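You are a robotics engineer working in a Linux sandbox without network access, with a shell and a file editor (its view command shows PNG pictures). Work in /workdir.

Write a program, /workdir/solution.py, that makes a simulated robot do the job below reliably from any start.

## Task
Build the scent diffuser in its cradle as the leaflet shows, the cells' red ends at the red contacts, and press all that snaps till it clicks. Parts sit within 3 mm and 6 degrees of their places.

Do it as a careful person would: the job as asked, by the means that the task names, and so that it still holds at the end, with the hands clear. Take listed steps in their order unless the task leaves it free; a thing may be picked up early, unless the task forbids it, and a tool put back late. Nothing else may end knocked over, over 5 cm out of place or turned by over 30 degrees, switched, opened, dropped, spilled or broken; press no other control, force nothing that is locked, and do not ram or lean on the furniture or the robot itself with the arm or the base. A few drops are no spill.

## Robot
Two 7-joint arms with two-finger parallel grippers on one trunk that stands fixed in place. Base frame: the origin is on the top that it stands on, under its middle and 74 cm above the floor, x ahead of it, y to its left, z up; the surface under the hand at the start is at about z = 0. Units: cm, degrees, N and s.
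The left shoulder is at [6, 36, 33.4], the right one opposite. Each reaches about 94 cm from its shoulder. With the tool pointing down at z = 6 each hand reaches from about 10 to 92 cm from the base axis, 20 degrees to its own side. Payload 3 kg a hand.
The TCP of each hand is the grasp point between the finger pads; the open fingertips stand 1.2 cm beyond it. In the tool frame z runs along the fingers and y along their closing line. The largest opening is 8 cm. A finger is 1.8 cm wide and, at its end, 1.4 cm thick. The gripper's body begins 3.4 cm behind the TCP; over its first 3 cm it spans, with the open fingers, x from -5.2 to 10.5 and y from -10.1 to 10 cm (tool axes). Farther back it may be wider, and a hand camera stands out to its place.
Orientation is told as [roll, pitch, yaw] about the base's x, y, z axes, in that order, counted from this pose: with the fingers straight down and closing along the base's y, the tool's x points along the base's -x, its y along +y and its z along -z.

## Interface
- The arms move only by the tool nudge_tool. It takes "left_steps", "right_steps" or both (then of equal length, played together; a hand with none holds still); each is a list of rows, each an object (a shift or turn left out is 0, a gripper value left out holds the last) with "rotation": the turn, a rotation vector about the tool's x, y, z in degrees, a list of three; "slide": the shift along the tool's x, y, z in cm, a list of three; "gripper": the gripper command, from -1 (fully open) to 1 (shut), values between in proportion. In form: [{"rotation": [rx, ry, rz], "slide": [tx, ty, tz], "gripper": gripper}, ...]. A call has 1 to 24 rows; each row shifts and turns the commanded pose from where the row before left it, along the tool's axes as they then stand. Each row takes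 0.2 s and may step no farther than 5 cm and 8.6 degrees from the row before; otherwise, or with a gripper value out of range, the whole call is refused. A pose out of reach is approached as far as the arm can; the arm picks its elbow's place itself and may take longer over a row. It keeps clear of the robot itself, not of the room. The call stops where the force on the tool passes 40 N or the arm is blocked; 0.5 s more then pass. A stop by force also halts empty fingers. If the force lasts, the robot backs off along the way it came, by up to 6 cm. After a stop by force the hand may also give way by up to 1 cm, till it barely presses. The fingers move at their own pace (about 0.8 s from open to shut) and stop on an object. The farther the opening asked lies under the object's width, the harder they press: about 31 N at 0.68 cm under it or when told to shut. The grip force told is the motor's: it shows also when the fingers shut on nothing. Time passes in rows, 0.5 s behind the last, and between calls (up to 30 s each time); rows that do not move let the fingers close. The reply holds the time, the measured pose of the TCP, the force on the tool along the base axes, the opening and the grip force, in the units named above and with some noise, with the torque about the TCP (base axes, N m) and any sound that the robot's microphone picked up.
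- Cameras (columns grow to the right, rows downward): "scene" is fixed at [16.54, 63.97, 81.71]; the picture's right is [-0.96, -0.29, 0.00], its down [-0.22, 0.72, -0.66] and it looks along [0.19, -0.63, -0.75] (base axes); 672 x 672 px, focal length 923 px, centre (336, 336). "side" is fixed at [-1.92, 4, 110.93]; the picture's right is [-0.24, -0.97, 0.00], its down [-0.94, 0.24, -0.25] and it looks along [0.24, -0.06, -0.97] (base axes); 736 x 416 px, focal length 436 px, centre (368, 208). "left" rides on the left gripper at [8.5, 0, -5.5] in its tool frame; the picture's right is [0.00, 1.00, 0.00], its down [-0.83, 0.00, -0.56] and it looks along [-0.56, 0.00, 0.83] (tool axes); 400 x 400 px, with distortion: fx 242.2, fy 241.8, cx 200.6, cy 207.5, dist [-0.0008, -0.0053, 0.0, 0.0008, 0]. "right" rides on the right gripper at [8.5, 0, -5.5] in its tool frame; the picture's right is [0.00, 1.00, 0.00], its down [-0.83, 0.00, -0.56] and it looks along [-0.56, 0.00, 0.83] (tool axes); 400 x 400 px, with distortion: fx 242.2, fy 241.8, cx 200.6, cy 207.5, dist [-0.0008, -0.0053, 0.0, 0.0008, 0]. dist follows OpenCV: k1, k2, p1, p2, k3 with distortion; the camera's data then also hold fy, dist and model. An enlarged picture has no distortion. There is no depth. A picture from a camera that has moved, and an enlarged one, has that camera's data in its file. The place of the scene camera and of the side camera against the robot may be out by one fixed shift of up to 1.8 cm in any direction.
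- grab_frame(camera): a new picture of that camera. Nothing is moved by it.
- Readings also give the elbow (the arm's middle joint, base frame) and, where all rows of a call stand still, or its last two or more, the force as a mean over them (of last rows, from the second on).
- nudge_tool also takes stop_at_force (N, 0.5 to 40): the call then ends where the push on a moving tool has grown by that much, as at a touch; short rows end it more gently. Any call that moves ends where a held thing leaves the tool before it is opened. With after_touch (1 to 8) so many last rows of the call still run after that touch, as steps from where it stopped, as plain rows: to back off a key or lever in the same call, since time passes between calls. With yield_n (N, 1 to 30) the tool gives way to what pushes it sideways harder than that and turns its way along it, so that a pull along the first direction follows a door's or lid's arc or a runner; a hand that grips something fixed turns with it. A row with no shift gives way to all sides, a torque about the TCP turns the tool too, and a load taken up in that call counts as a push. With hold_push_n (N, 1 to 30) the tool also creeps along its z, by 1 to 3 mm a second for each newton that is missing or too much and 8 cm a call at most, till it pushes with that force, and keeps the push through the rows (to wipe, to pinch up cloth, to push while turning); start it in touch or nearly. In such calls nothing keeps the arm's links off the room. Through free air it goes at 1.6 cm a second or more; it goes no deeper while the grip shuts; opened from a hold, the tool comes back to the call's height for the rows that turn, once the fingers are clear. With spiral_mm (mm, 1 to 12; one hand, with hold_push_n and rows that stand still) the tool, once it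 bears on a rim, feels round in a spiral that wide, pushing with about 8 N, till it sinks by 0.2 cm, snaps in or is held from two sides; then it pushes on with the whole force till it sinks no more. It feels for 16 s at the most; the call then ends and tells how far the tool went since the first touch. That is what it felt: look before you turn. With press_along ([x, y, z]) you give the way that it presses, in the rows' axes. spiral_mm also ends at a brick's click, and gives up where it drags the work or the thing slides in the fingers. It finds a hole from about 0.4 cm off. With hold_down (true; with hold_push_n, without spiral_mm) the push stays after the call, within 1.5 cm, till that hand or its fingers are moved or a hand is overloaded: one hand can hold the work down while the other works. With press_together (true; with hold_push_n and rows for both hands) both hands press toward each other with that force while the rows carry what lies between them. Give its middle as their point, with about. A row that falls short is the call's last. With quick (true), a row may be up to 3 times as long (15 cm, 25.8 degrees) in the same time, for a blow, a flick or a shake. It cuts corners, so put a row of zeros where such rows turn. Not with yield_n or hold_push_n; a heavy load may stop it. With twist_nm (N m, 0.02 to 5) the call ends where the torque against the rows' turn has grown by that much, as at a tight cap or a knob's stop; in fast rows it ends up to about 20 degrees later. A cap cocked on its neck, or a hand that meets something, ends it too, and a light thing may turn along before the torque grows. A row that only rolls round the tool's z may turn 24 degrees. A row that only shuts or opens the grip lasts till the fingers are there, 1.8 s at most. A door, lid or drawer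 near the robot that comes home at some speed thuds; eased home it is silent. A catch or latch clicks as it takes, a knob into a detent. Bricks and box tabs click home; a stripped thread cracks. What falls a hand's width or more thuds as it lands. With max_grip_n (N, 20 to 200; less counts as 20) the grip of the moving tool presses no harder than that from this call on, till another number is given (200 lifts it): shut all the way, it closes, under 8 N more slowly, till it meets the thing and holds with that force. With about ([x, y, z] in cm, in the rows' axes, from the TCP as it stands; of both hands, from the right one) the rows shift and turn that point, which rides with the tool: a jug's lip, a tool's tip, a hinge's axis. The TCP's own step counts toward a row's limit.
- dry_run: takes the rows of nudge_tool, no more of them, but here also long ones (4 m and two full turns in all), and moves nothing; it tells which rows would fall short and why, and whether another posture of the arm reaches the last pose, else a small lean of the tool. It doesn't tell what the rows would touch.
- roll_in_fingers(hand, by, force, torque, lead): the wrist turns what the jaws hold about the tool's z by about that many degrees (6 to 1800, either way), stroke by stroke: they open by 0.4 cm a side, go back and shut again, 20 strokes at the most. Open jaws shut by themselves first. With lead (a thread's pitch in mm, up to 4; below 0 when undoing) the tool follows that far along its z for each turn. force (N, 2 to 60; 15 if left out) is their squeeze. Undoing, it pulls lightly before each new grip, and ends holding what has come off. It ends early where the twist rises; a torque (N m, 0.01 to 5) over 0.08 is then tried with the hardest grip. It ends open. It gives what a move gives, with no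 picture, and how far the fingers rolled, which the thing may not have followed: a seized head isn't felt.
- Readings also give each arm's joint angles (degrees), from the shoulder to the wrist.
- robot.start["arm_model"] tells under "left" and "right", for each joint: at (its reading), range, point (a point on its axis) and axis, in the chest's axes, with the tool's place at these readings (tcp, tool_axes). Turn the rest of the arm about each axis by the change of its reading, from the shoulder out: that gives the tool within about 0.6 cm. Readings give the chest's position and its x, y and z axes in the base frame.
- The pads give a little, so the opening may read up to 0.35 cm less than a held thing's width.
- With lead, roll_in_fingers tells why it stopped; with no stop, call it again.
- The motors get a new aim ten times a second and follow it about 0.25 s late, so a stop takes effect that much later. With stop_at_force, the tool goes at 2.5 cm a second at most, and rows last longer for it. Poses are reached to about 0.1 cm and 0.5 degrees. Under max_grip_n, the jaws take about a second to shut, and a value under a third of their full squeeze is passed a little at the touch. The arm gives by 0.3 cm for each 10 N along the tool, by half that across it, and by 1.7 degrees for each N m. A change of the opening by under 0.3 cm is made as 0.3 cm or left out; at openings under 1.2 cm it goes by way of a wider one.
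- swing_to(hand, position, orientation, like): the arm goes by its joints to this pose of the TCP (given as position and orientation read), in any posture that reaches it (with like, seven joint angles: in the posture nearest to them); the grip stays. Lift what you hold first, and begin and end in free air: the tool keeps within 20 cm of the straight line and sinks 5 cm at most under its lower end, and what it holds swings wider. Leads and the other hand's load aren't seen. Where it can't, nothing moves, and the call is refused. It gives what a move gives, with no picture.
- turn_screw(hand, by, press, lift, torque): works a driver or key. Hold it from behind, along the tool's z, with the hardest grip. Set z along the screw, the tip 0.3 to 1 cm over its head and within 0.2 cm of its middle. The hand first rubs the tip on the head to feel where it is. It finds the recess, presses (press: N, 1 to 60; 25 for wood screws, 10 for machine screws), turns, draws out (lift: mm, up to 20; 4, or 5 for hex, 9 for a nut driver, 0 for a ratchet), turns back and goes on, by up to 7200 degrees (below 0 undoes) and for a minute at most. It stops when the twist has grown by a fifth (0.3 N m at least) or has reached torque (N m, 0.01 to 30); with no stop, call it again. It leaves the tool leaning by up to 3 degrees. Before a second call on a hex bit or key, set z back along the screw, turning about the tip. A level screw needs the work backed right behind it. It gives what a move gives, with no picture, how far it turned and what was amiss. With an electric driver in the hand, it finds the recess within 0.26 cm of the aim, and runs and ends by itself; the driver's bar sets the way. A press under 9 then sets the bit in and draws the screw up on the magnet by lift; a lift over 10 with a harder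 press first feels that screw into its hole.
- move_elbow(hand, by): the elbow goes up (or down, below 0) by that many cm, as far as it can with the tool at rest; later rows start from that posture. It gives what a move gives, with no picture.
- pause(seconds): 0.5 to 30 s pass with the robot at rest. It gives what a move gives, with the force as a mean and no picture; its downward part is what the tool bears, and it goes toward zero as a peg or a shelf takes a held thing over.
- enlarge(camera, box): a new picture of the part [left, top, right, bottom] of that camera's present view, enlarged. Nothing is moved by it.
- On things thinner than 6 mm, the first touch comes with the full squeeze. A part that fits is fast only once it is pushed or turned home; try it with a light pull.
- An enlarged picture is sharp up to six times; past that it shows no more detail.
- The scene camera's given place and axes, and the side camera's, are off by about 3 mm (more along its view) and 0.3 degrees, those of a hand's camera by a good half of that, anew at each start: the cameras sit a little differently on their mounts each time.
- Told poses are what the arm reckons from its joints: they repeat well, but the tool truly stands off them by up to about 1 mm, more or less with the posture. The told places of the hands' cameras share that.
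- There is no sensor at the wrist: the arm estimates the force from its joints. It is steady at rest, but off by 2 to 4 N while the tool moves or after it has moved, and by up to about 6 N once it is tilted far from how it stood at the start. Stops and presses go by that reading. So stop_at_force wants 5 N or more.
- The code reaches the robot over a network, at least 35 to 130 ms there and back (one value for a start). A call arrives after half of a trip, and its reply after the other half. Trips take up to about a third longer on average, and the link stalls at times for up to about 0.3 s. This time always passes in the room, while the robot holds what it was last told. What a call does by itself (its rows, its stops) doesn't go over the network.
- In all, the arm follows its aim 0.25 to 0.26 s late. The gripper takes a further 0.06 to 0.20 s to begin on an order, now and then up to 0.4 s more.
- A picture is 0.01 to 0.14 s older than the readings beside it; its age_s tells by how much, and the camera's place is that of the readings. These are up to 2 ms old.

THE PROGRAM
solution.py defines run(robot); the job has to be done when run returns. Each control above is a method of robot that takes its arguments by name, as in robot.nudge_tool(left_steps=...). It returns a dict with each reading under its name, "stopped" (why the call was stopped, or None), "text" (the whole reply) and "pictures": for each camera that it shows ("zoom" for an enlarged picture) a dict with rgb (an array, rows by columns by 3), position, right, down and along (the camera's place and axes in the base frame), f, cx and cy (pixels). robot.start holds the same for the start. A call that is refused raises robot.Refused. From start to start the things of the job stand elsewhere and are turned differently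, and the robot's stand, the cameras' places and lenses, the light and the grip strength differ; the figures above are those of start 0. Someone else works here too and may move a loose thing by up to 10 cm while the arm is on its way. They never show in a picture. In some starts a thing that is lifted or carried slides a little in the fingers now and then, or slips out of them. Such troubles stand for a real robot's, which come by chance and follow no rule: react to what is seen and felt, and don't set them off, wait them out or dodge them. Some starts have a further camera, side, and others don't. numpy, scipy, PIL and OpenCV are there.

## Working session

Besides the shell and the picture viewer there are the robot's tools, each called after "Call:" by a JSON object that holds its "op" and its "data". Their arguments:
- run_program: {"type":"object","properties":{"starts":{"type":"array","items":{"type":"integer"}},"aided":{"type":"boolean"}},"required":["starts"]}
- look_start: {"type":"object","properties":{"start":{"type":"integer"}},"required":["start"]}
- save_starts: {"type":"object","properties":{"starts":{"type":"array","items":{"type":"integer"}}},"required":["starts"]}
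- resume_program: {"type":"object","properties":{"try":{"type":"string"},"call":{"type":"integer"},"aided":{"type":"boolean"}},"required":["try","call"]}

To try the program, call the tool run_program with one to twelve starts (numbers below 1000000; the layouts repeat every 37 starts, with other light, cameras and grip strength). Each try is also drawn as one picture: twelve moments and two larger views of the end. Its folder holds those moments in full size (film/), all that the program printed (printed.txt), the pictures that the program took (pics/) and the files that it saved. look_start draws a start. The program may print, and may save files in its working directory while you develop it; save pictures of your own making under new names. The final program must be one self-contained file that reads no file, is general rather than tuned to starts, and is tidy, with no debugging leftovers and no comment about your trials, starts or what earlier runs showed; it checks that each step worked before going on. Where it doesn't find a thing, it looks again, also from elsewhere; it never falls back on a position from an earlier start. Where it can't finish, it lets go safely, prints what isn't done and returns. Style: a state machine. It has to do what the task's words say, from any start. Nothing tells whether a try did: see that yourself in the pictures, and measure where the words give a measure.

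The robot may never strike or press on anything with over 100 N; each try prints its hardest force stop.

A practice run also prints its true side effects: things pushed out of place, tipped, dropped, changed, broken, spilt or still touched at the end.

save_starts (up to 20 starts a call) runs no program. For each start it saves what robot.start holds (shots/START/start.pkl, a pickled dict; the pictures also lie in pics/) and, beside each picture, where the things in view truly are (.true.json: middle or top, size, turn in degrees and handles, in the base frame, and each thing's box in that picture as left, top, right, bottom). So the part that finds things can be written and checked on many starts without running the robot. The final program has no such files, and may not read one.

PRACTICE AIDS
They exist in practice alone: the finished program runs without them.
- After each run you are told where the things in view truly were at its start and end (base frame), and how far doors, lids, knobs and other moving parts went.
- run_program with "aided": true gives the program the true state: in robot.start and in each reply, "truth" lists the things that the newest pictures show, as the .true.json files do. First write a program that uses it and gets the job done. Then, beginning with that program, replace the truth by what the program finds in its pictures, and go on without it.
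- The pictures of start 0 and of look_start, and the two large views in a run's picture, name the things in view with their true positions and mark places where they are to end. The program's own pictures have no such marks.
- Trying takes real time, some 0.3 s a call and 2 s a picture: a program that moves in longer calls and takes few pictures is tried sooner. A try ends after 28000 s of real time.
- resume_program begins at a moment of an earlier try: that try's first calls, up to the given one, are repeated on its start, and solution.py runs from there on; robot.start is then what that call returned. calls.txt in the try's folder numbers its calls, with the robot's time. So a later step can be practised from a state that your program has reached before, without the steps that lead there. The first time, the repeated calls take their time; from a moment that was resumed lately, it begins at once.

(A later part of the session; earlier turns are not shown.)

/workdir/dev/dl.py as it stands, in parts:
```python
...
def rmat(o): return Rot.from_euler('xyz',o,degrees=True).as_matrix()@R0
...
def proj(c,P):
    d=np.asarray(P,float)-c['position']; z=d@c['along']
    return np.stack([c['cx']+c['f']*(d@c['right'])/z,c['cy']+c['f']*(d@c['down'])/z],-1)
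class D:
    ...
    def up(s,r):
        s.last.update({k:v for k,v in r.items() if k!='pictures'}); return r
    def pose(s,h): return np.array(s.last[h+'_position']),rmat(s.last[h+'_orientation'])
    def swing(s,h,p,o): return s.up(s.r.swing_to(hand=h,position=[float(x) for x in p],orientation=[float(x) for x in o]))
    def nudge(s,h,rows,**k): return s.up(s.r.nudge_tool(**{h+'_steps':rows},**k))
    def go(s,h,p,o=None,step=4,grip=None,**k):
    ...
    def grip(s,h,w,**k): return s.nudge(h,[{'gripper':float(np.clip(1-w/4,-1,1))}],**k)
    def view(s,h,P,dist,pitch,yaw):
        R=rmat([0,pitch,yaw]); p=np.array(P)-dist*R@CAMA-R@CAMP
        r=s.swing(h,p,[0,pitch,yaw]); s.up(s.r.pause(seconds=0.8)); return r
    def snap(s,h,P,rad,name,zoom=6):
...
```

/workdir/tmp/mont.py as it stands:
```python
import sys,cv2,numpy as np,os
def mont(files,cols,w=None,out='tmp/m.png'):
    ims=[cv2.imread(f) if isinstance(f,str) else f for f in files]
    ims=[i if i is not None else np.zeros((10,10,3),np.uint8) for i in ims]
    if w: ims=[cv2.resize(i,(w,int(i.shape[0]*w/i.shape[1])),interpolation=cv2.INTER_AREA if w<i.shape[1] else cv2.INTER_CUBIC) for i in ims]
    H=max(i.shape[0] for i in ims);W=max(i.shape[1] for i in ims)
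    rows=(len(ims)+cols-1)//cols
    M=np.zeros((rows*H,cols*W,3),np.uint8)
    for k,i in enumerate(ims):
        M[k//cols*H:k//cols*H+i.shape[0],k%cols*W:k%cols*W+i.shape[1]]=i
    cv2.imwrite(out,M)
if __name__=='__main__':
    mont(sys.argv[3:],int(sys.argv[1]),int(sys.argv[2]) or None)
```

View /workdir/tmp/m1.png

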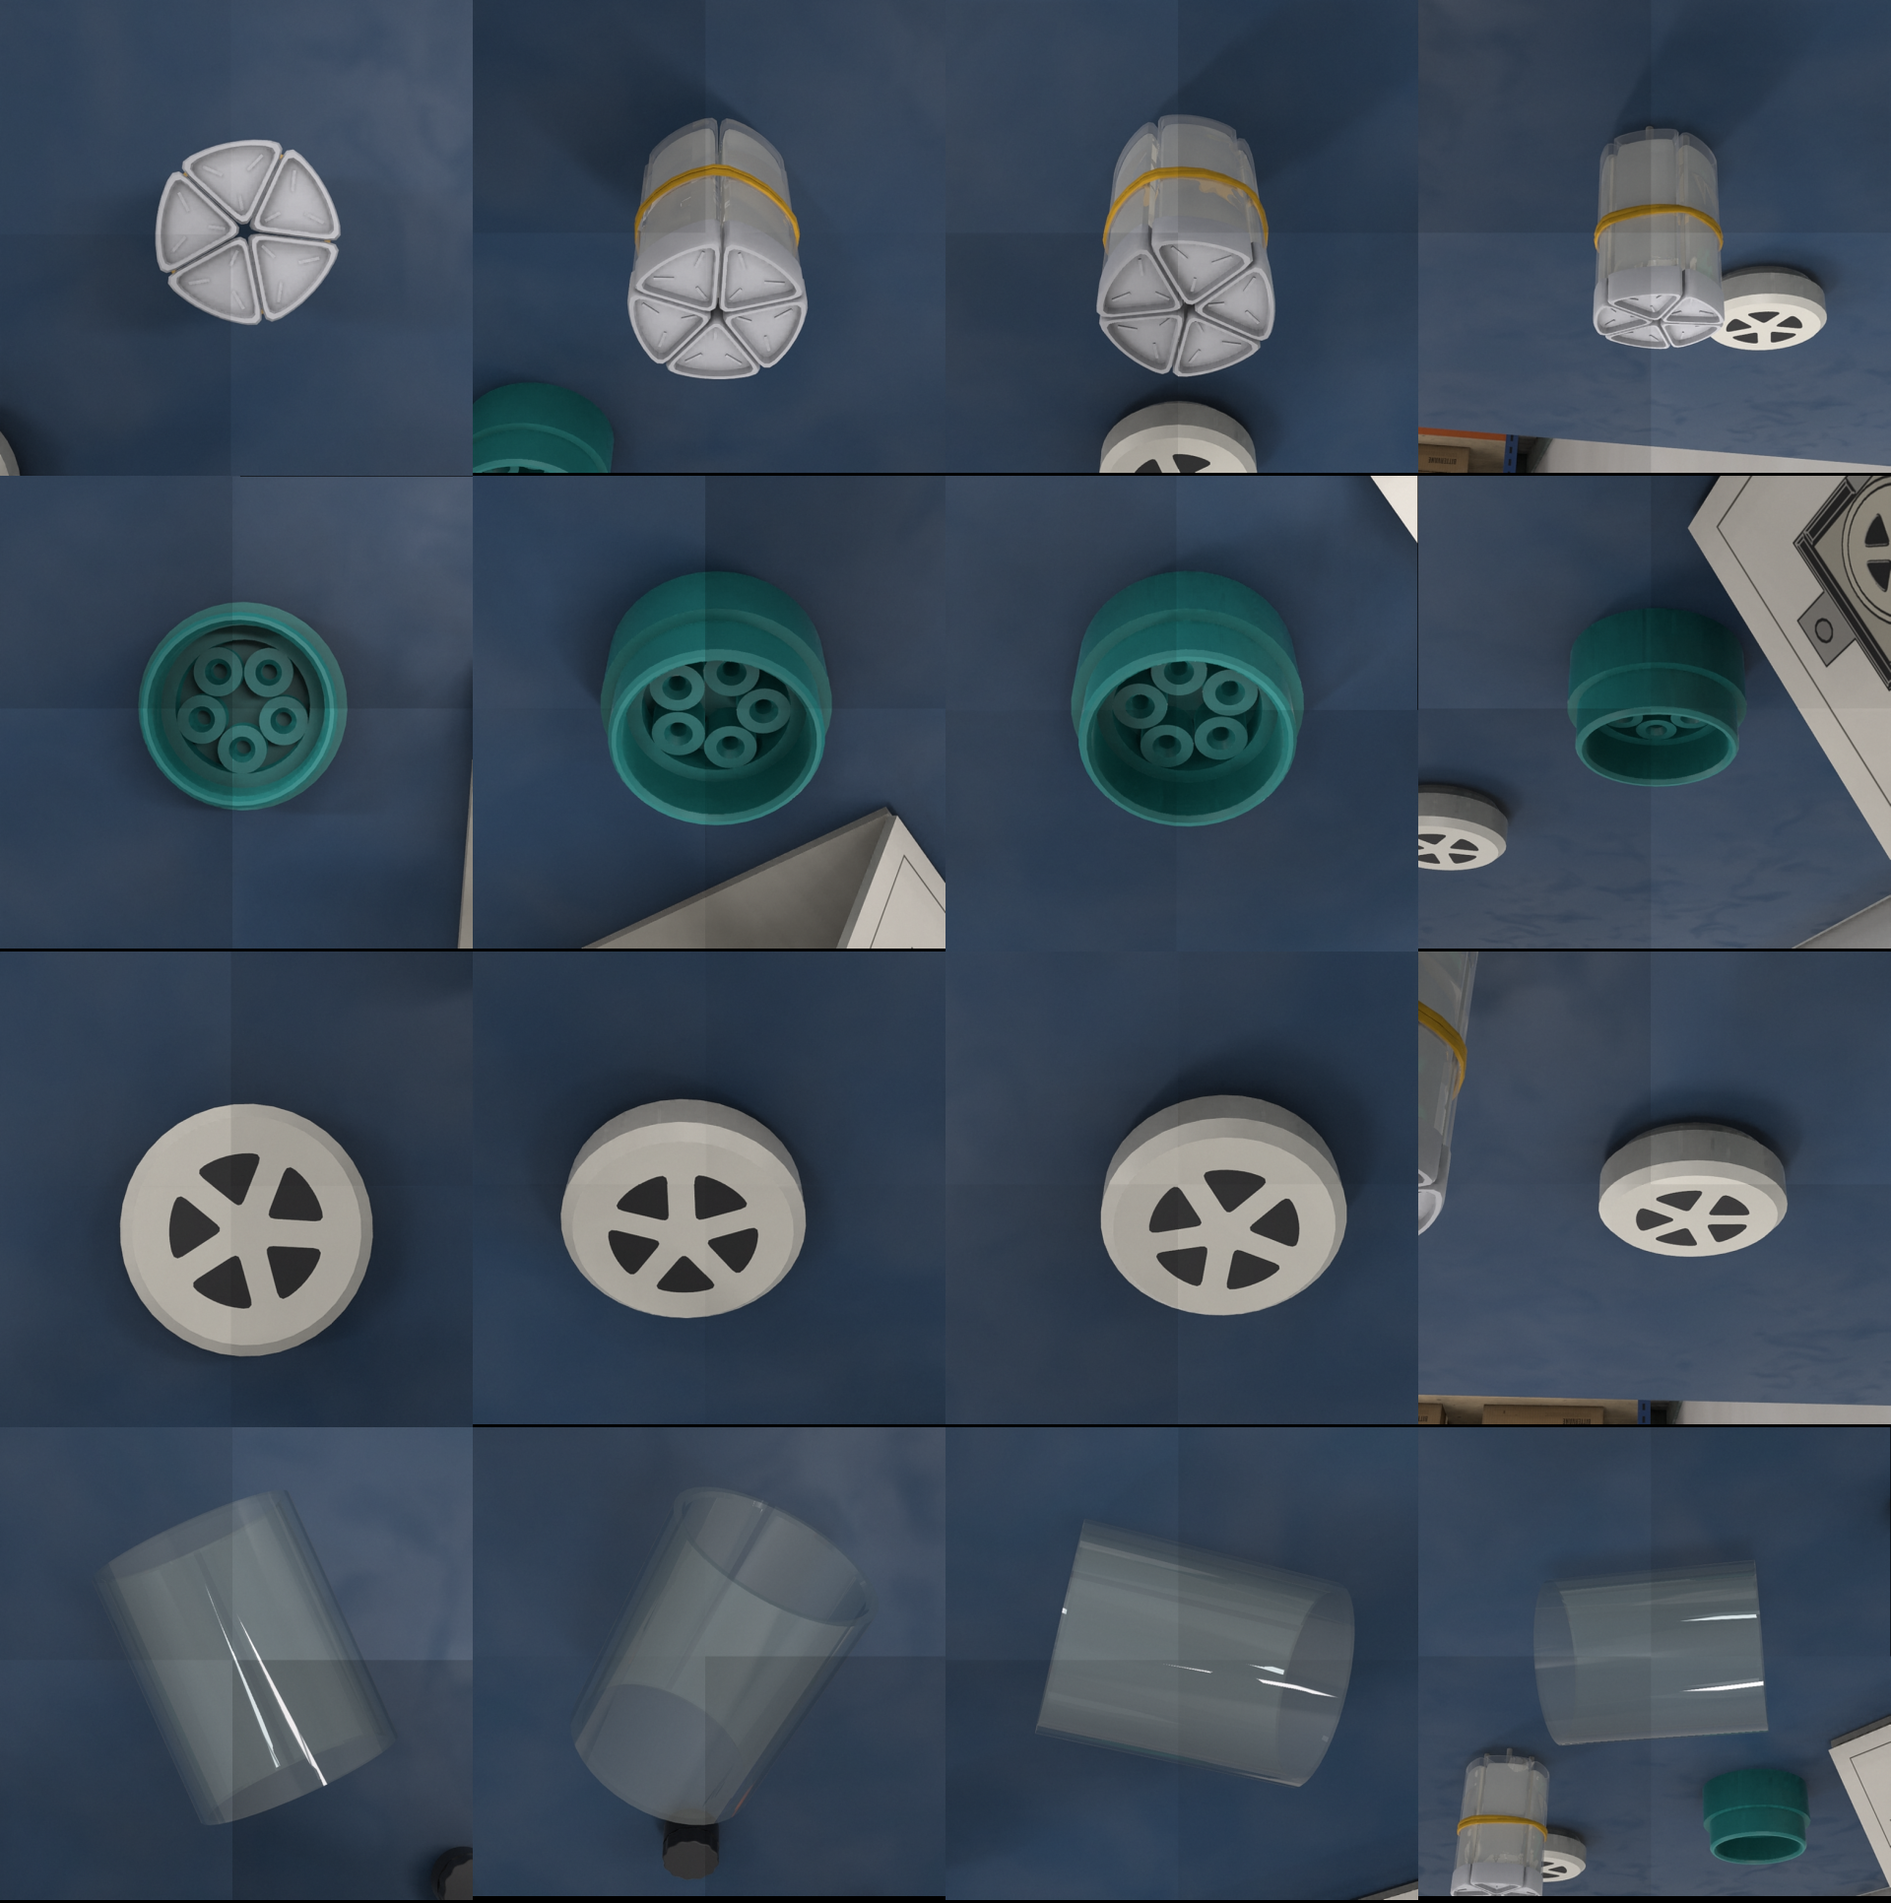

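View /workdir/tmp/m.png

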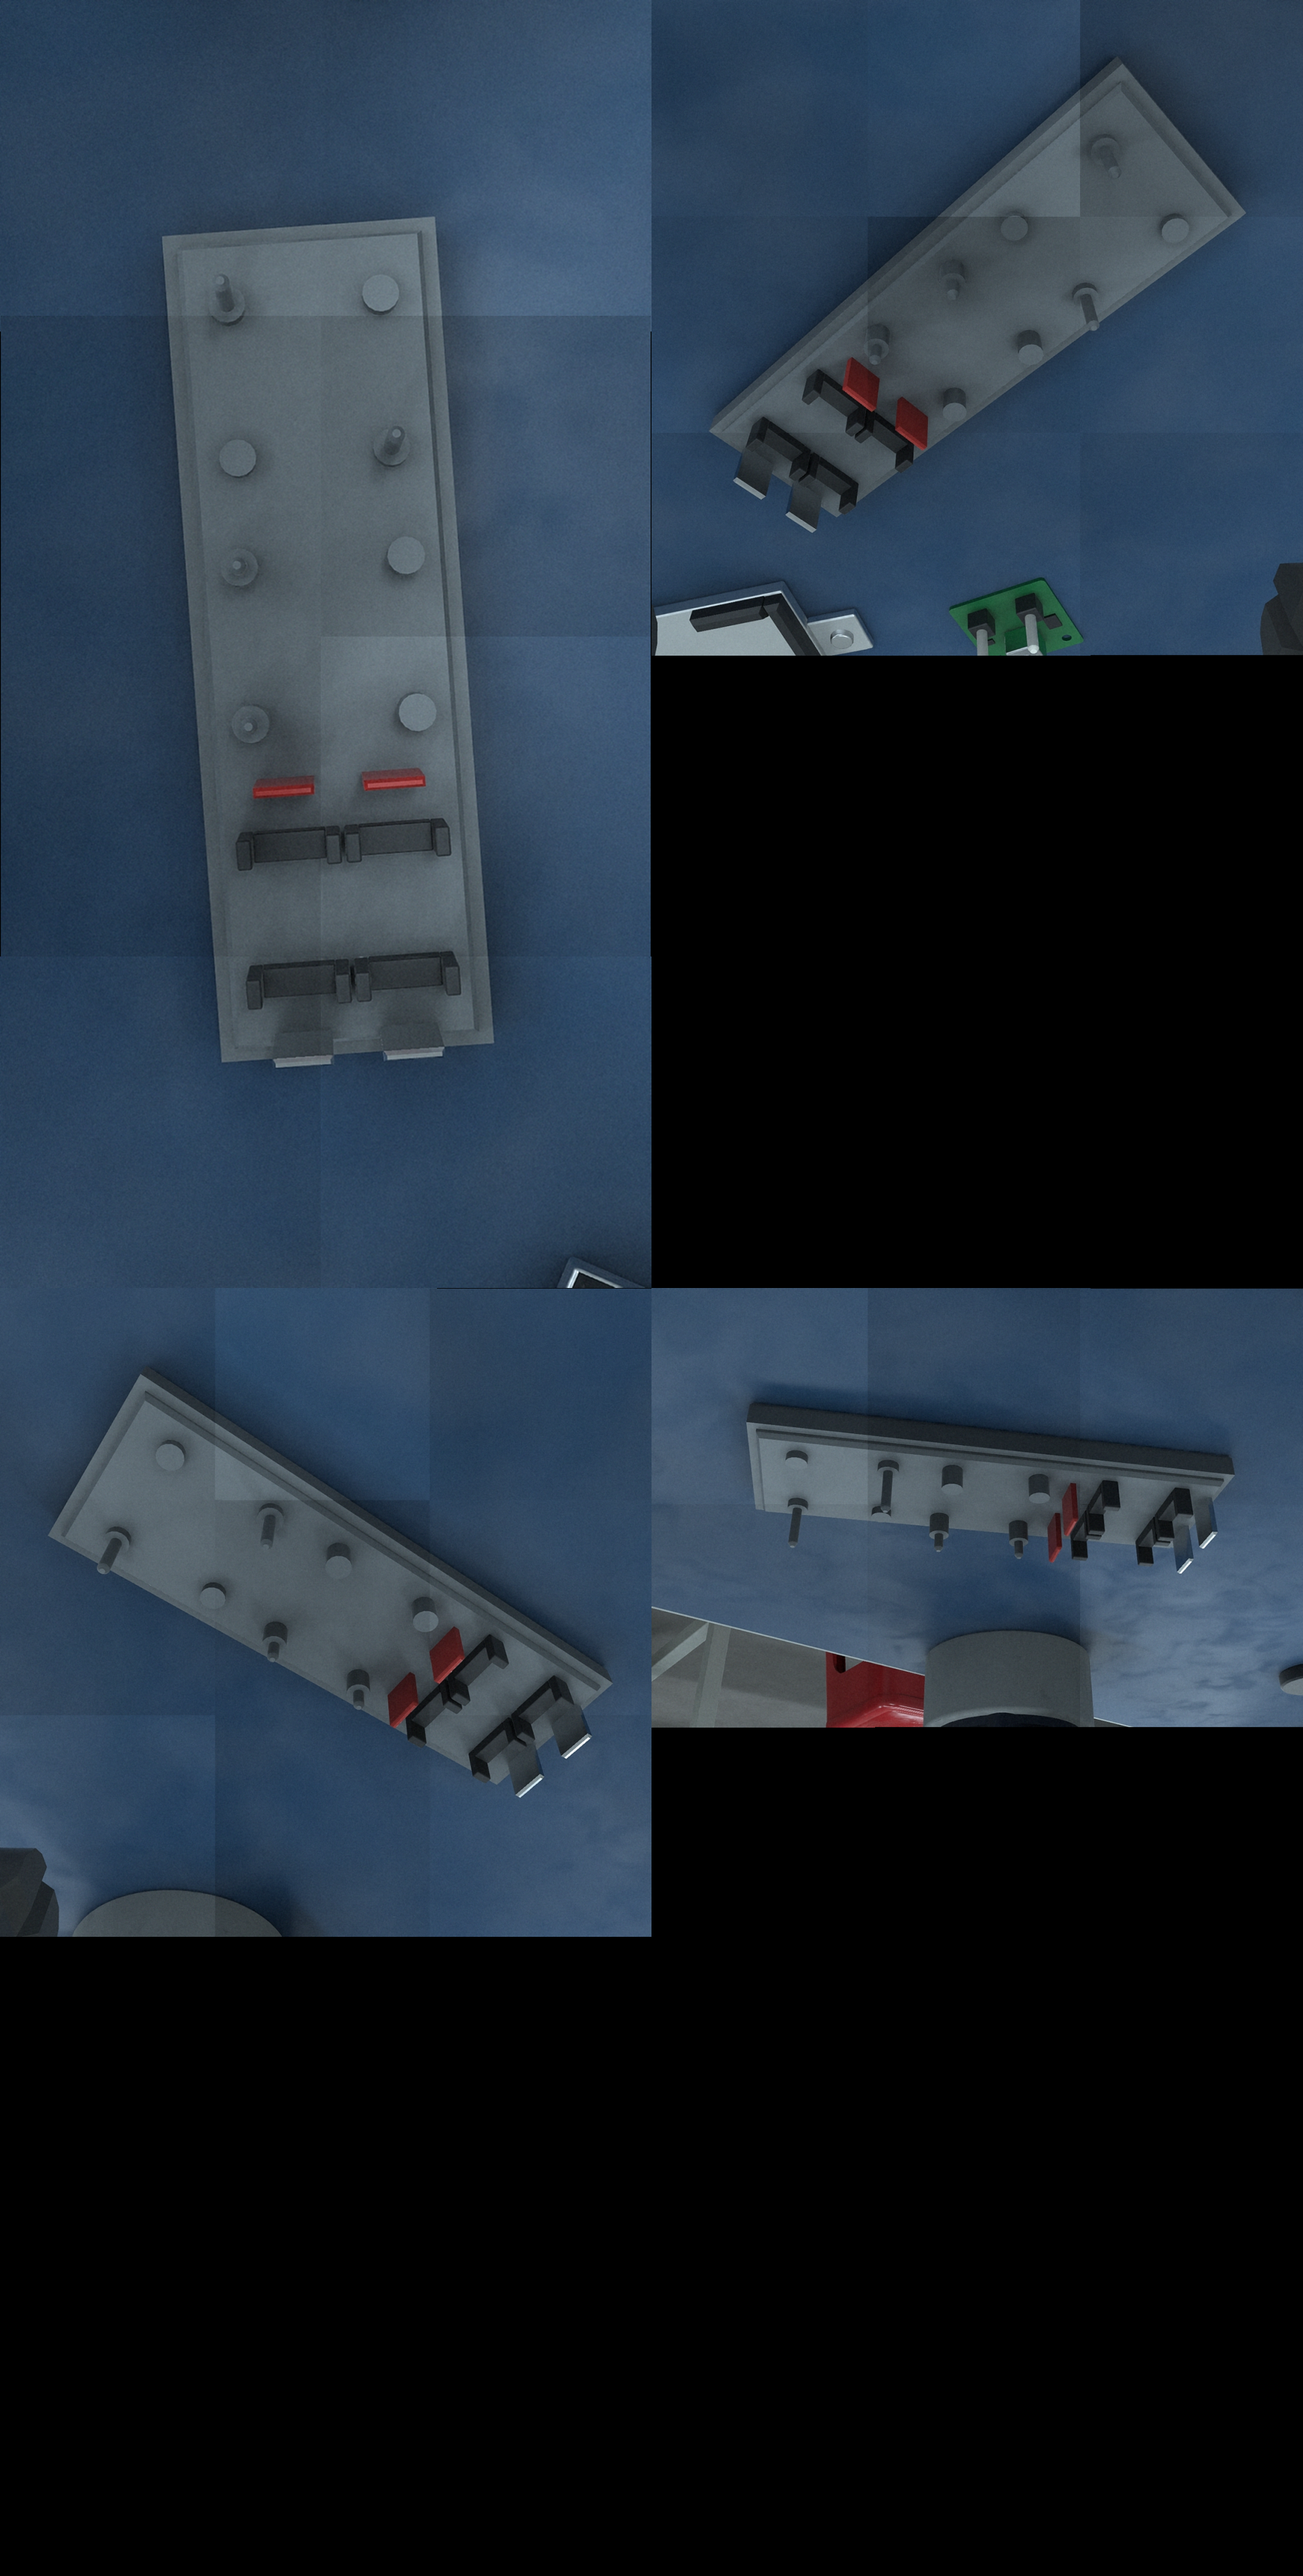

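```bash
cd /workdir; cat > tmp/v.py <<'E'
import sys,cv2,pickle,numpy as np
sys.path.insert(0,'/workdir/tmp'); sys.path.insert(0,'/workdir/dev')
from mont import mont
from dl import proj
R='runs/005_start0/'
def crop(n,P,rad,size=400,gain=1.3):
    z=pickle.load(open(R+n+'.pkl','rb')); u=proj(z,P); k=size/2/(z['f']*rad/((np.array(P)-z['position'])@z['along']))
    im=cv2.warpAffine(z['rgb'][:,:,::-1],np.array([[-k,0,size/2+k*u[0]],[0,-k,size/2+k*u[1]]]),(size,size),flags=cv2.INTER_CUBIC)
    return np.clip(im*gain,0,255).astype(np.uint8)
if __name__=='__main__':
    ims=[]
    for n,P,r in [('board',[31.3,12.1,1],3.3),('hatch',[53.3,27.6,.8],3.7),('fan',[48.7,.5,.5],3)]:
        ims+=[crop(f'{n}_{i}',P,r) for i in range(4)]
    ims+=[crop('retainer_3',[42.5,-5.5,.5],1.2),crop('red_3',[36.6,-.7,.5],1.2),crop('knob_3',[47.1,-11.5,.8],1.6),crop('cell_1',[43,8.9,.7],3)]
    mont(ims,4,out='tmp/m1.png')
    ims=[crop(f'cover_{i}',[30.3,-39.5,1.7],10,800,1.1) for i in (0,3)]+[crop(f'cradle_{i}',[27.5,-5,.5],12,800,1.1) for i in (0,1)]
    mont(ims,2)
E
python3 tmp/v.py
```

```text
(no output)
```

View /workdir/tmp/m1.png

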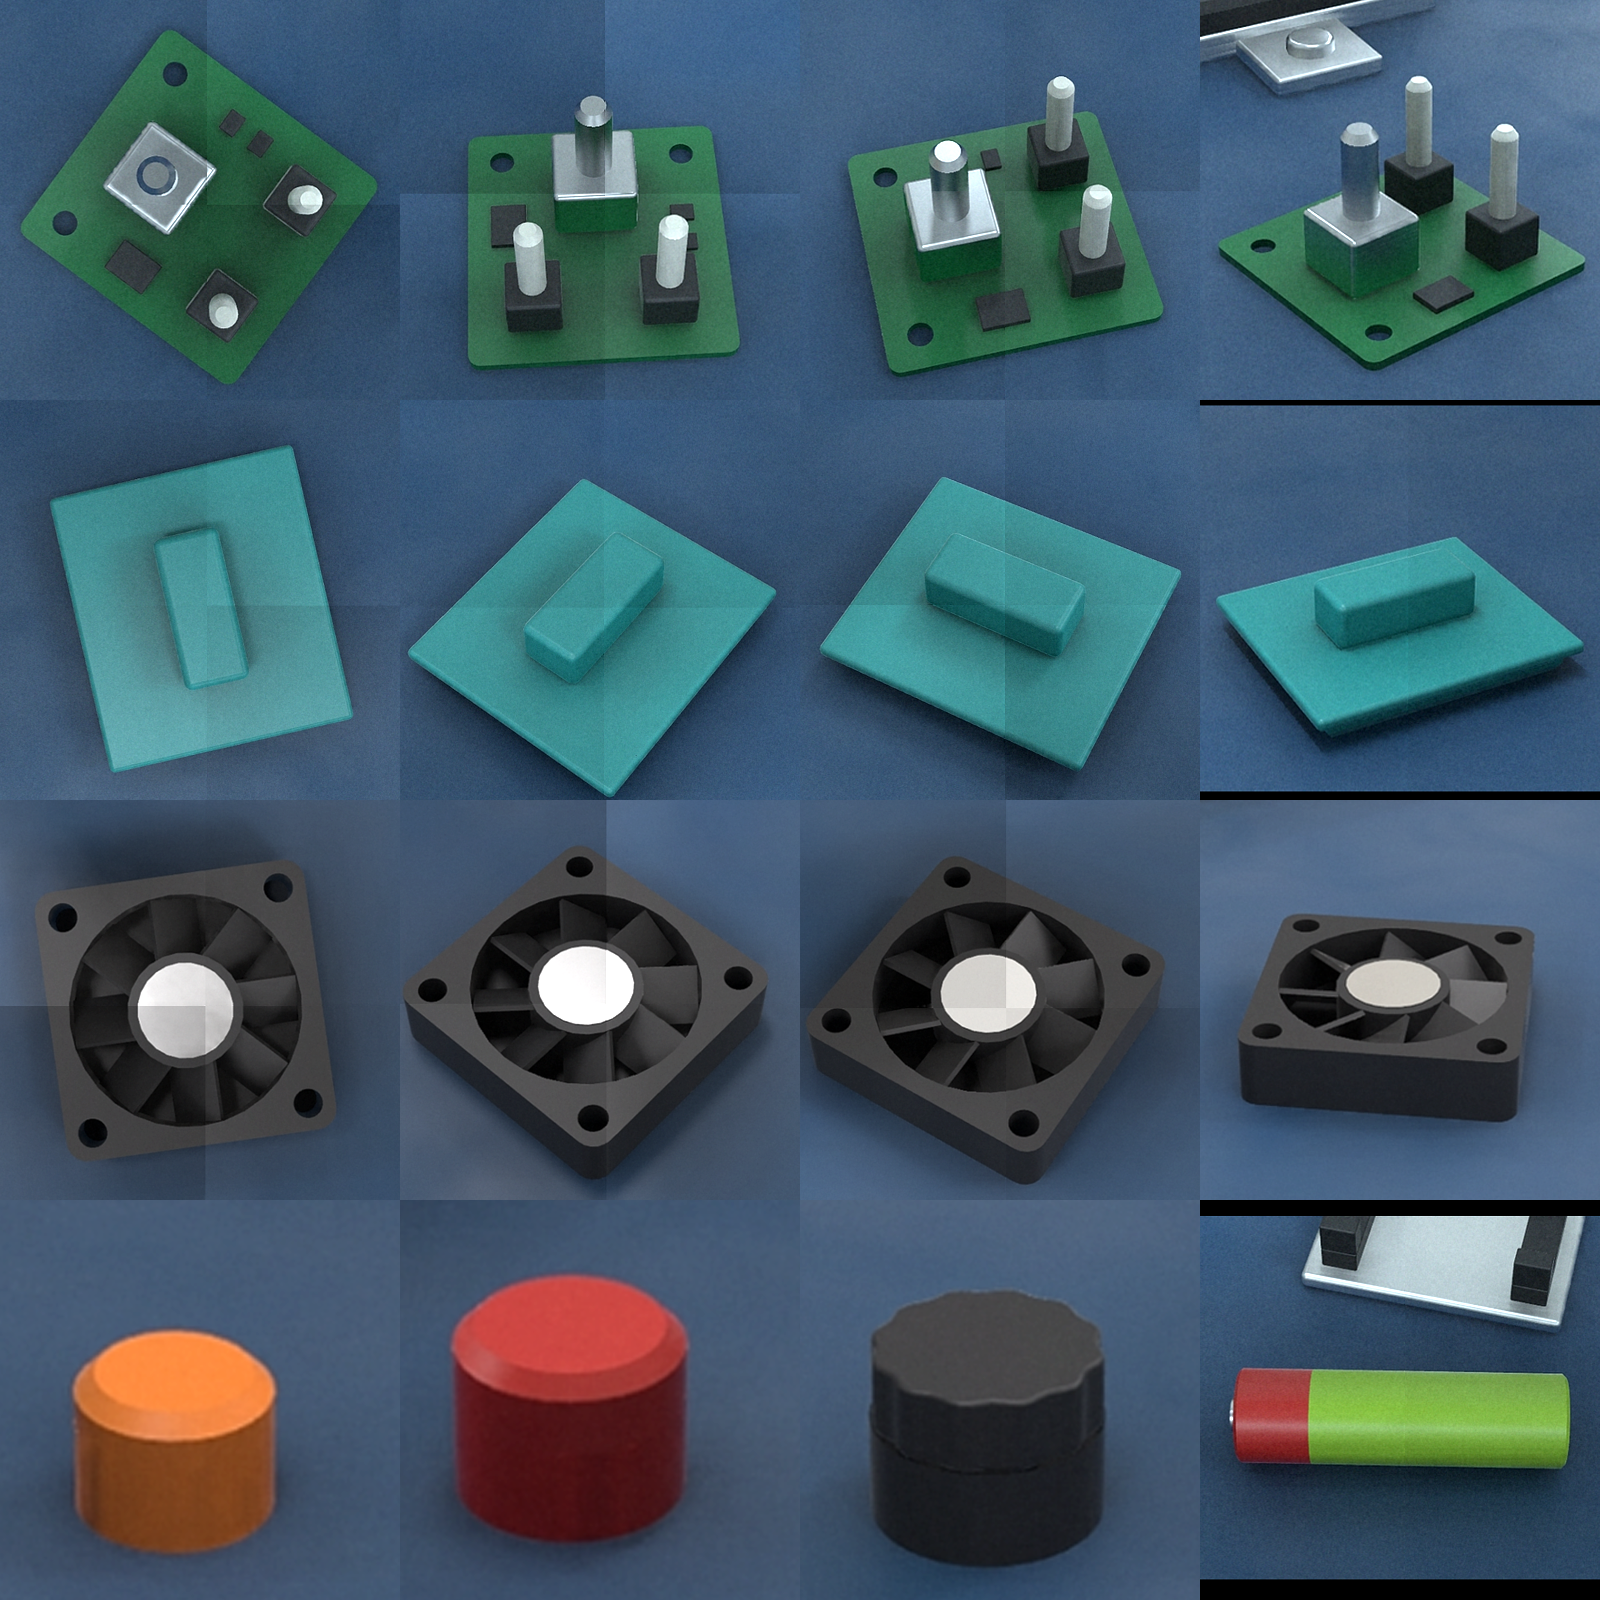

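View /workdir/tmp/m.png

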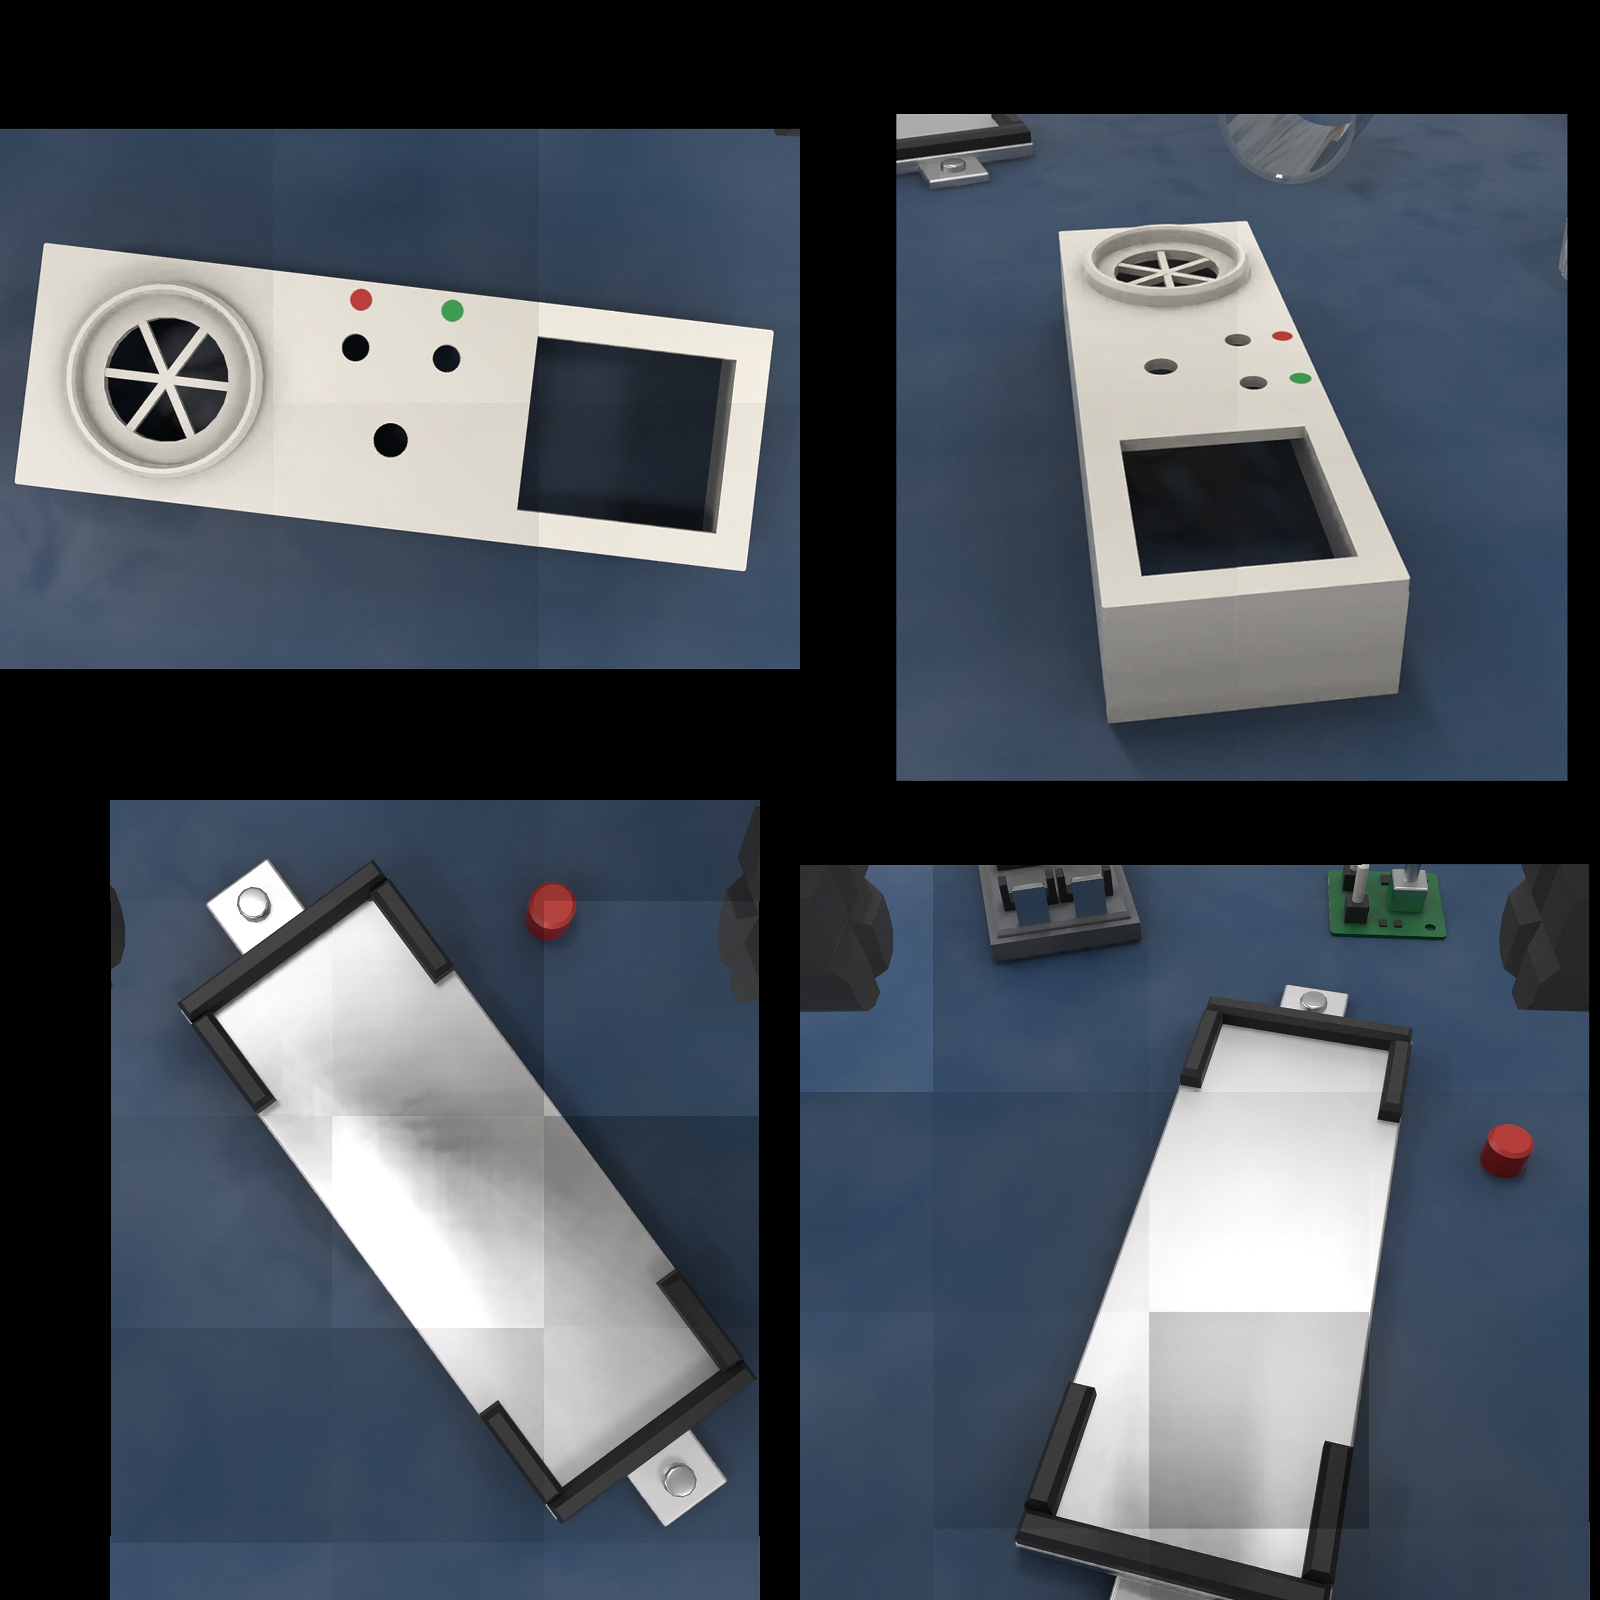

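```bash
cd /workdir; cat > tmp/mount.py <<'E'
import sys,cv2,pickle,numpy as np
sys.path.insert(0,'/workdir/tmp'); sys.path.insert(0,'/workdir/dev')
from dl import *
from mont import mont
O=[];ims=[]
for s in range(37):
    st=pickle.load(open(f'shots/{s}/start.pkl','rb'))
    for h in ('left','right'):
        c=st['pictures'][h]; R=rmat(st[h+'_orientation']); p=np.array(st[h+'_position'])
        O.append(np.r_[R.T@(c['position']-p),R.T@c['along'],R.T@c['right'],c['f'],c['cx'],c['cy'],c['fy'],st[h+'_gripper_width']])
        if s<12: 
            im=cv2.resize(c['rgb'][255:345,50:130,::-1],None,fx=2.4,fy=2.4,interpolation=cv2.INTER_CUBIC); cv2.line(im,(0,40),(200,40),(0,255,255),1);cv2.line(im,(150,0),(150,300),(0,255,255),1); ims.append(im)
O=np.array(O); np.set_printoptions(precision=4,suppress=True,linewidth=200)
print(O[:8]);print(O.mean(0));print(O.std(0))
mont(ims,8)
print(set(tuple(pickle.load(open(f'shots/{s}/start.pkl','rb'))['pictures']['left']['dist']) for s in range(37)))
E
python3 tmp/mount.py
```

```text
[[  8.53    -0.04    -5.39    -0.5611   0.0006   0.8278  -0.0002   1.      -0.0009 242.2    200.6    207.5    241.8      8.01  ]
 [  8.58     0.      -5.47    -0.5614   0.0003   0.8276   0.0002   1.      -0.0002 242.2    200.6    207.5    241.8      8.01  ]
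 [  8.5307   0.0457  -5.405   -0.5615  -0.0002   0.8276   0.0007   1.       0.0008 242.2    200.6    207.5    241.8      8.    ]
 [  8.4899   0.0548  -5.47    -0.5617  -0.0005   0.8274   0.0001   1.       0.0006 242.2    200.6    207.5    241.8      8.    ]
 [  8.54    -0.09    -5.34    -0.5616  -0.001    0.8274  -0.0016   1.       0.0001 242.2    200.6    207.5    241.8      8.    ]
 [  8.57    -0.03    -5.48    -0.5623  -0.0007   0.827   -0.0006   1.       0.0004 242.2    200.6    207.5    241.8      8.    ]
 [  8.58     0.0156  -5.37    -0.5632   0.001    0.8263   0.0007   1.      -0.0007 242.2    200.6    207.5    241.8      7.99  ]
 [  8.55     0.0241  -5.4999  -0.5624   0.0002   0.8269   0.0012   1.       0.0004 242.2    200.6    207.5    241.8      7.99  ]]
[  8.5167   0.0007  -5.4457  -0.5623  -0.       0.8269  -0.0001   1.      -0.     242.2    200.6    207.5    241.8      8.0008]
[0.045  0.0396 0.0469 0.0007 0.0008 0.0005 0.001  0.     0.0008 0.     0.     0.     0.     0.0078]
{(np.float64(-0.0008), np.float64(-0.0053), np.float64(0.0), np.float64(0.0008), np.float64(0.0))}
```

View /workdir/tmp/m.png

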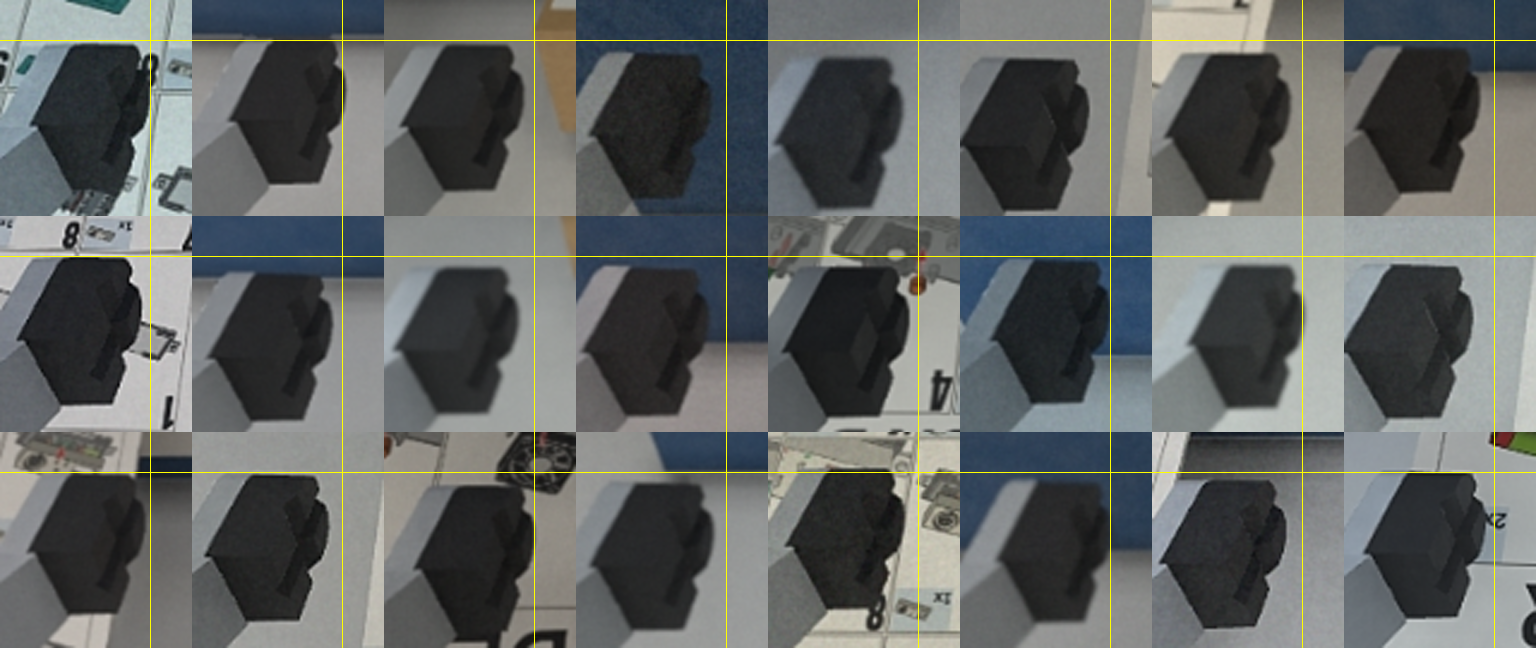

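```bash
cd /workdir; cat > tmp/mount2.py <<'E'
import sys,cv2,pickle,numpy as np,glob
sys.path.insert(0,'/workdir/dev')
from dl import *
np.set_printoptions(precision=4,suppress=True,linewidth=200)
O={'left':[],'right':[]}
for f in sorted(glob.glob('runs/005_start0/*.pkl')):
    c=pickle.load(open(f,'rb')); p,R=c['tool']
    O[c['hand']].append(np.r_[R.T@(c['position']-p),R.T@c['along'],R.T@c['right'],c['position']-c['raw']['position']])
for h in O:
    o=np.array(O[h]); print(h); print(o[:6]); print(o.mean(0)); print(o.std(0))
E
python3 tmp/mount2.py; head -30 runs/005_start0/calls.txt | tr '\n' ';'
```

```text
left
[[ 8.4705 -0.0626 -5.3957 -0.5616 -0.0013  0.8275 -0.0005  1.0001  0.0013  0.      0.      0.    ]
 [ 8.5545 -0.0156 -5.3999 -0.5616 -0.0013  0.8274 -0.0013  1.      0.0006  0.      0.      0.    ]
 [ 8.4419 -0.0571 -5.4095 -0.5621 -0.0015  0.8271  0.0004  1.      0.0021  0.      0.      0.    ]
 [ 8.4983 -0.0315 -5.3561 -0.5629 -0.0021  0.8266 -0.0004  1.      0.0022  0.      0.      0.    ]
 [ 8.4618 -0.0445 -5.4261 -0.5607 -0.0008  0.828  -0.0006  1.      0.0007  0.      0.      0.    ]
 [ 8.5517 -0.045  -5.3899 -0.5608 -0.0004  0.8279 -0.0001  1.      0.0005  0.      0.      0.    ]]
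[ 8.5046 -0.0388 -5.3949 -0.5618 -0.0008  0.8273 -0.0004  1.      0.0008  0.      0.     -0.0006]
[0.0645 0.0377 0.0273 0.0007 0.0008 0.0005 0.0005 0.     0.0009 0.     0.     0.0024]
right
[[ 8.5403  0.0329 -5.4658 -0.5605 -0.0002  0.8282 -0.0002  1.      0.0001  0.      0.      0.    ]
 [ 8.5416  0.0368 -5.5    -0.5616  0.0002  0.8274 -0.001   1.     -0.0009  0.      0.      0.    ]
 [ 8.5538 -0.0411 -5.5049 -0.5616 -0.0009  0.8275 -0.0008  1.      0.0006  0.     -0.01    0.    ]
 [ 8.5132 -0.0571 -5.4952 -0.5621 -0.0014  0.8272  0.0007  1.      0.0021  0.      0.      0.    ]
 [ 8.5479  0.0308 -5.4573 -0.5608 -0.0001  0.828  -0.0005  1.     -0.0002  0.      0.      0.    ]
 [ 8.558   0.0523 -5.4902 -0.562   0.0006  0.8271 -0.      1.     -0.0007  0.      0.      0.    ]]
[ 8.5361  0.0157 -5.4835 -0.5618 -0.0002  0.8273 -0.0003  1.     -0.      0.0002 -0.      0.0005]
[0.0284 0.0437 0.0242 0.0008 0.0009 0.0005 0.0006 0.     0.0011 0.0016 0.0032 0.0022]
1 1.9 s swing_to;2 3.1 s swing_to;3 4.5 s pause;4 4.6 s grab_frame;5 4.7 s enlarge;6 4.8 s enlarge;7 4.9 s enlarge;8 5.0 s enlarge;9 5.1 s enlarge;10 5.2 s enlarge;11 10.0 s swing_to;12 11.6 s pause;13 11.7 s grab_frame;14 11.8 s enlarge;15 11.9 s enlarge;16 12.0 s enlarge;17 12.2 s enlarge;18 12.3 s enlarge;19 12.3 s enlarge;20 12.4 s enlarge;21 12.6 s enlarge;22 12.7 s enlarge;23 19.5 s swing_to;24 20.9 s pause;25 21.0 s grab_frame;26 21.1 s enlarge;27 21.4 s enlarge;28 21.5 s enlarge;29 21.6 s enlarge;30 21.7 s enlarge;
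```

```bash
cd /workdir; cat >> tmp/mount2.py <<'E'
for h in O:
    A=[];b=[]
    for f in sorted(glob.glob('runs/005_start0/*.pkl')):
        c=pickle.load(open(f,'rb')); p,R=c['tool']
        if c['hand']!=h: continue
        A.append(np.c_[R,np.eye(3)]); b.append(c['position']-p)
    A=np.vstack(A);b=np.concatenate(b); x=np.linalg.lstsq(A,b,rcond=None)[0]; print(h,x,(A@x-b).std())
E
python3 tmp/mount2.py | tail -2
cat > solution.py <<'E'
import sys; sys.path.insert(0,'/workdir/dev')
from dl import *
np.set_printoptions(precision=3,suppress=True,linewidth=200)
def run(robot):
    d=D(robot); h='right'
    def show(tag,r=None):
        c=robot.grab_frame(camera=h)['pictures'][h]; p,R=d.pose(h)
        print(tag,'t',d.last['time_s'],p,d.last[h+'_orientation'],'cam',c['position'],c['along'],'F',d.last[h+'_wrist_force'],'w',d.last[h+'_gripper_width'],d.last[h+'_grasp_force'],d.last['stopped'])
    d.swing('left',[35,50,30],[0,0,0])
    d.swing(h,[38,-28,15],[0,0,20]); show('swing')
    for i in range(3): d.up(robot.pause(seconds=0.5)); show('pause')
    for i in range(3): d.nudge(h,[{}]); show('zero')
    for i in range(4): d.nudge(h,[{'slide':[0.02,0,0]}]); show('0.02')
    for i in range(3): d.nudge(h,[{'slide':[0,0.1,0]}]); show('0.1')
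    d.up(robot.pause(seconds=1)); show('pause')
    for i in range(4): d.go(h,[40,-27,5],[0,0,0]); show('go')
    d.up(robot.pause(seconds=1)); show('pause')
    for i in range(2): d.go(h,[40,-27,5],[0,0,60]); show('go')
    d.up(robot.pause(seconds=1)); show('pause')
    for w in (4,2,1,0.6,0): d.grip(h,w); show(f'grip {w}')
    t=time.time()
    r=d.go(h,[40,-27,0],[0,0,60],step=0.3,stop_at_force=6); show('touch'); print(r['text'],time.time()-t)
    d.up(robot.pause(seconds=1)); show('pause')
    t=time.time()
    r=d.nudge(h,[{}]*10,hold_push_n=20); show('push'); print(r['text'],time.time()-t)
    d.up(robot.pause(seconds=1)); show('pause')
    d.nudge(h,[{'slide':[0,0,-1]}]); show('up1')
    d.grip(h,8)
    d.view(h,[27.5,-5,0],14,0,30)
    d.snap(h,d.pose(h)[0],6,'fingers_open',zoom=3)
    d.grip(h,1.4); d.up(robot.pause(seconds=1))
    d.snap(h,d.pose(h)[0],3,'fingers_14',zoom=3)
    d.swing(h,[35,-8,20],[0,0,0]);d.grip(h,3)
    d.view('left',[35,-8,20],24,-40,-90)
    d.snap('left',[35,-8,23],9,'hand_a',zoom=2)
    d.go(h,[35,-8,20],[0,0,90])
    d.snap('left',[35,-8,23],9,'hand_b',zoom=2)
E
```

```text
left [ 8.5009  0.0018 -5.4969 -0.0598 -0.0497 -0.107 ] 0.01727383805115332
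right [ 8.506   0.005  -5.4935 -0.06    0.0058 -0.0055] 0.016010053961492472
```

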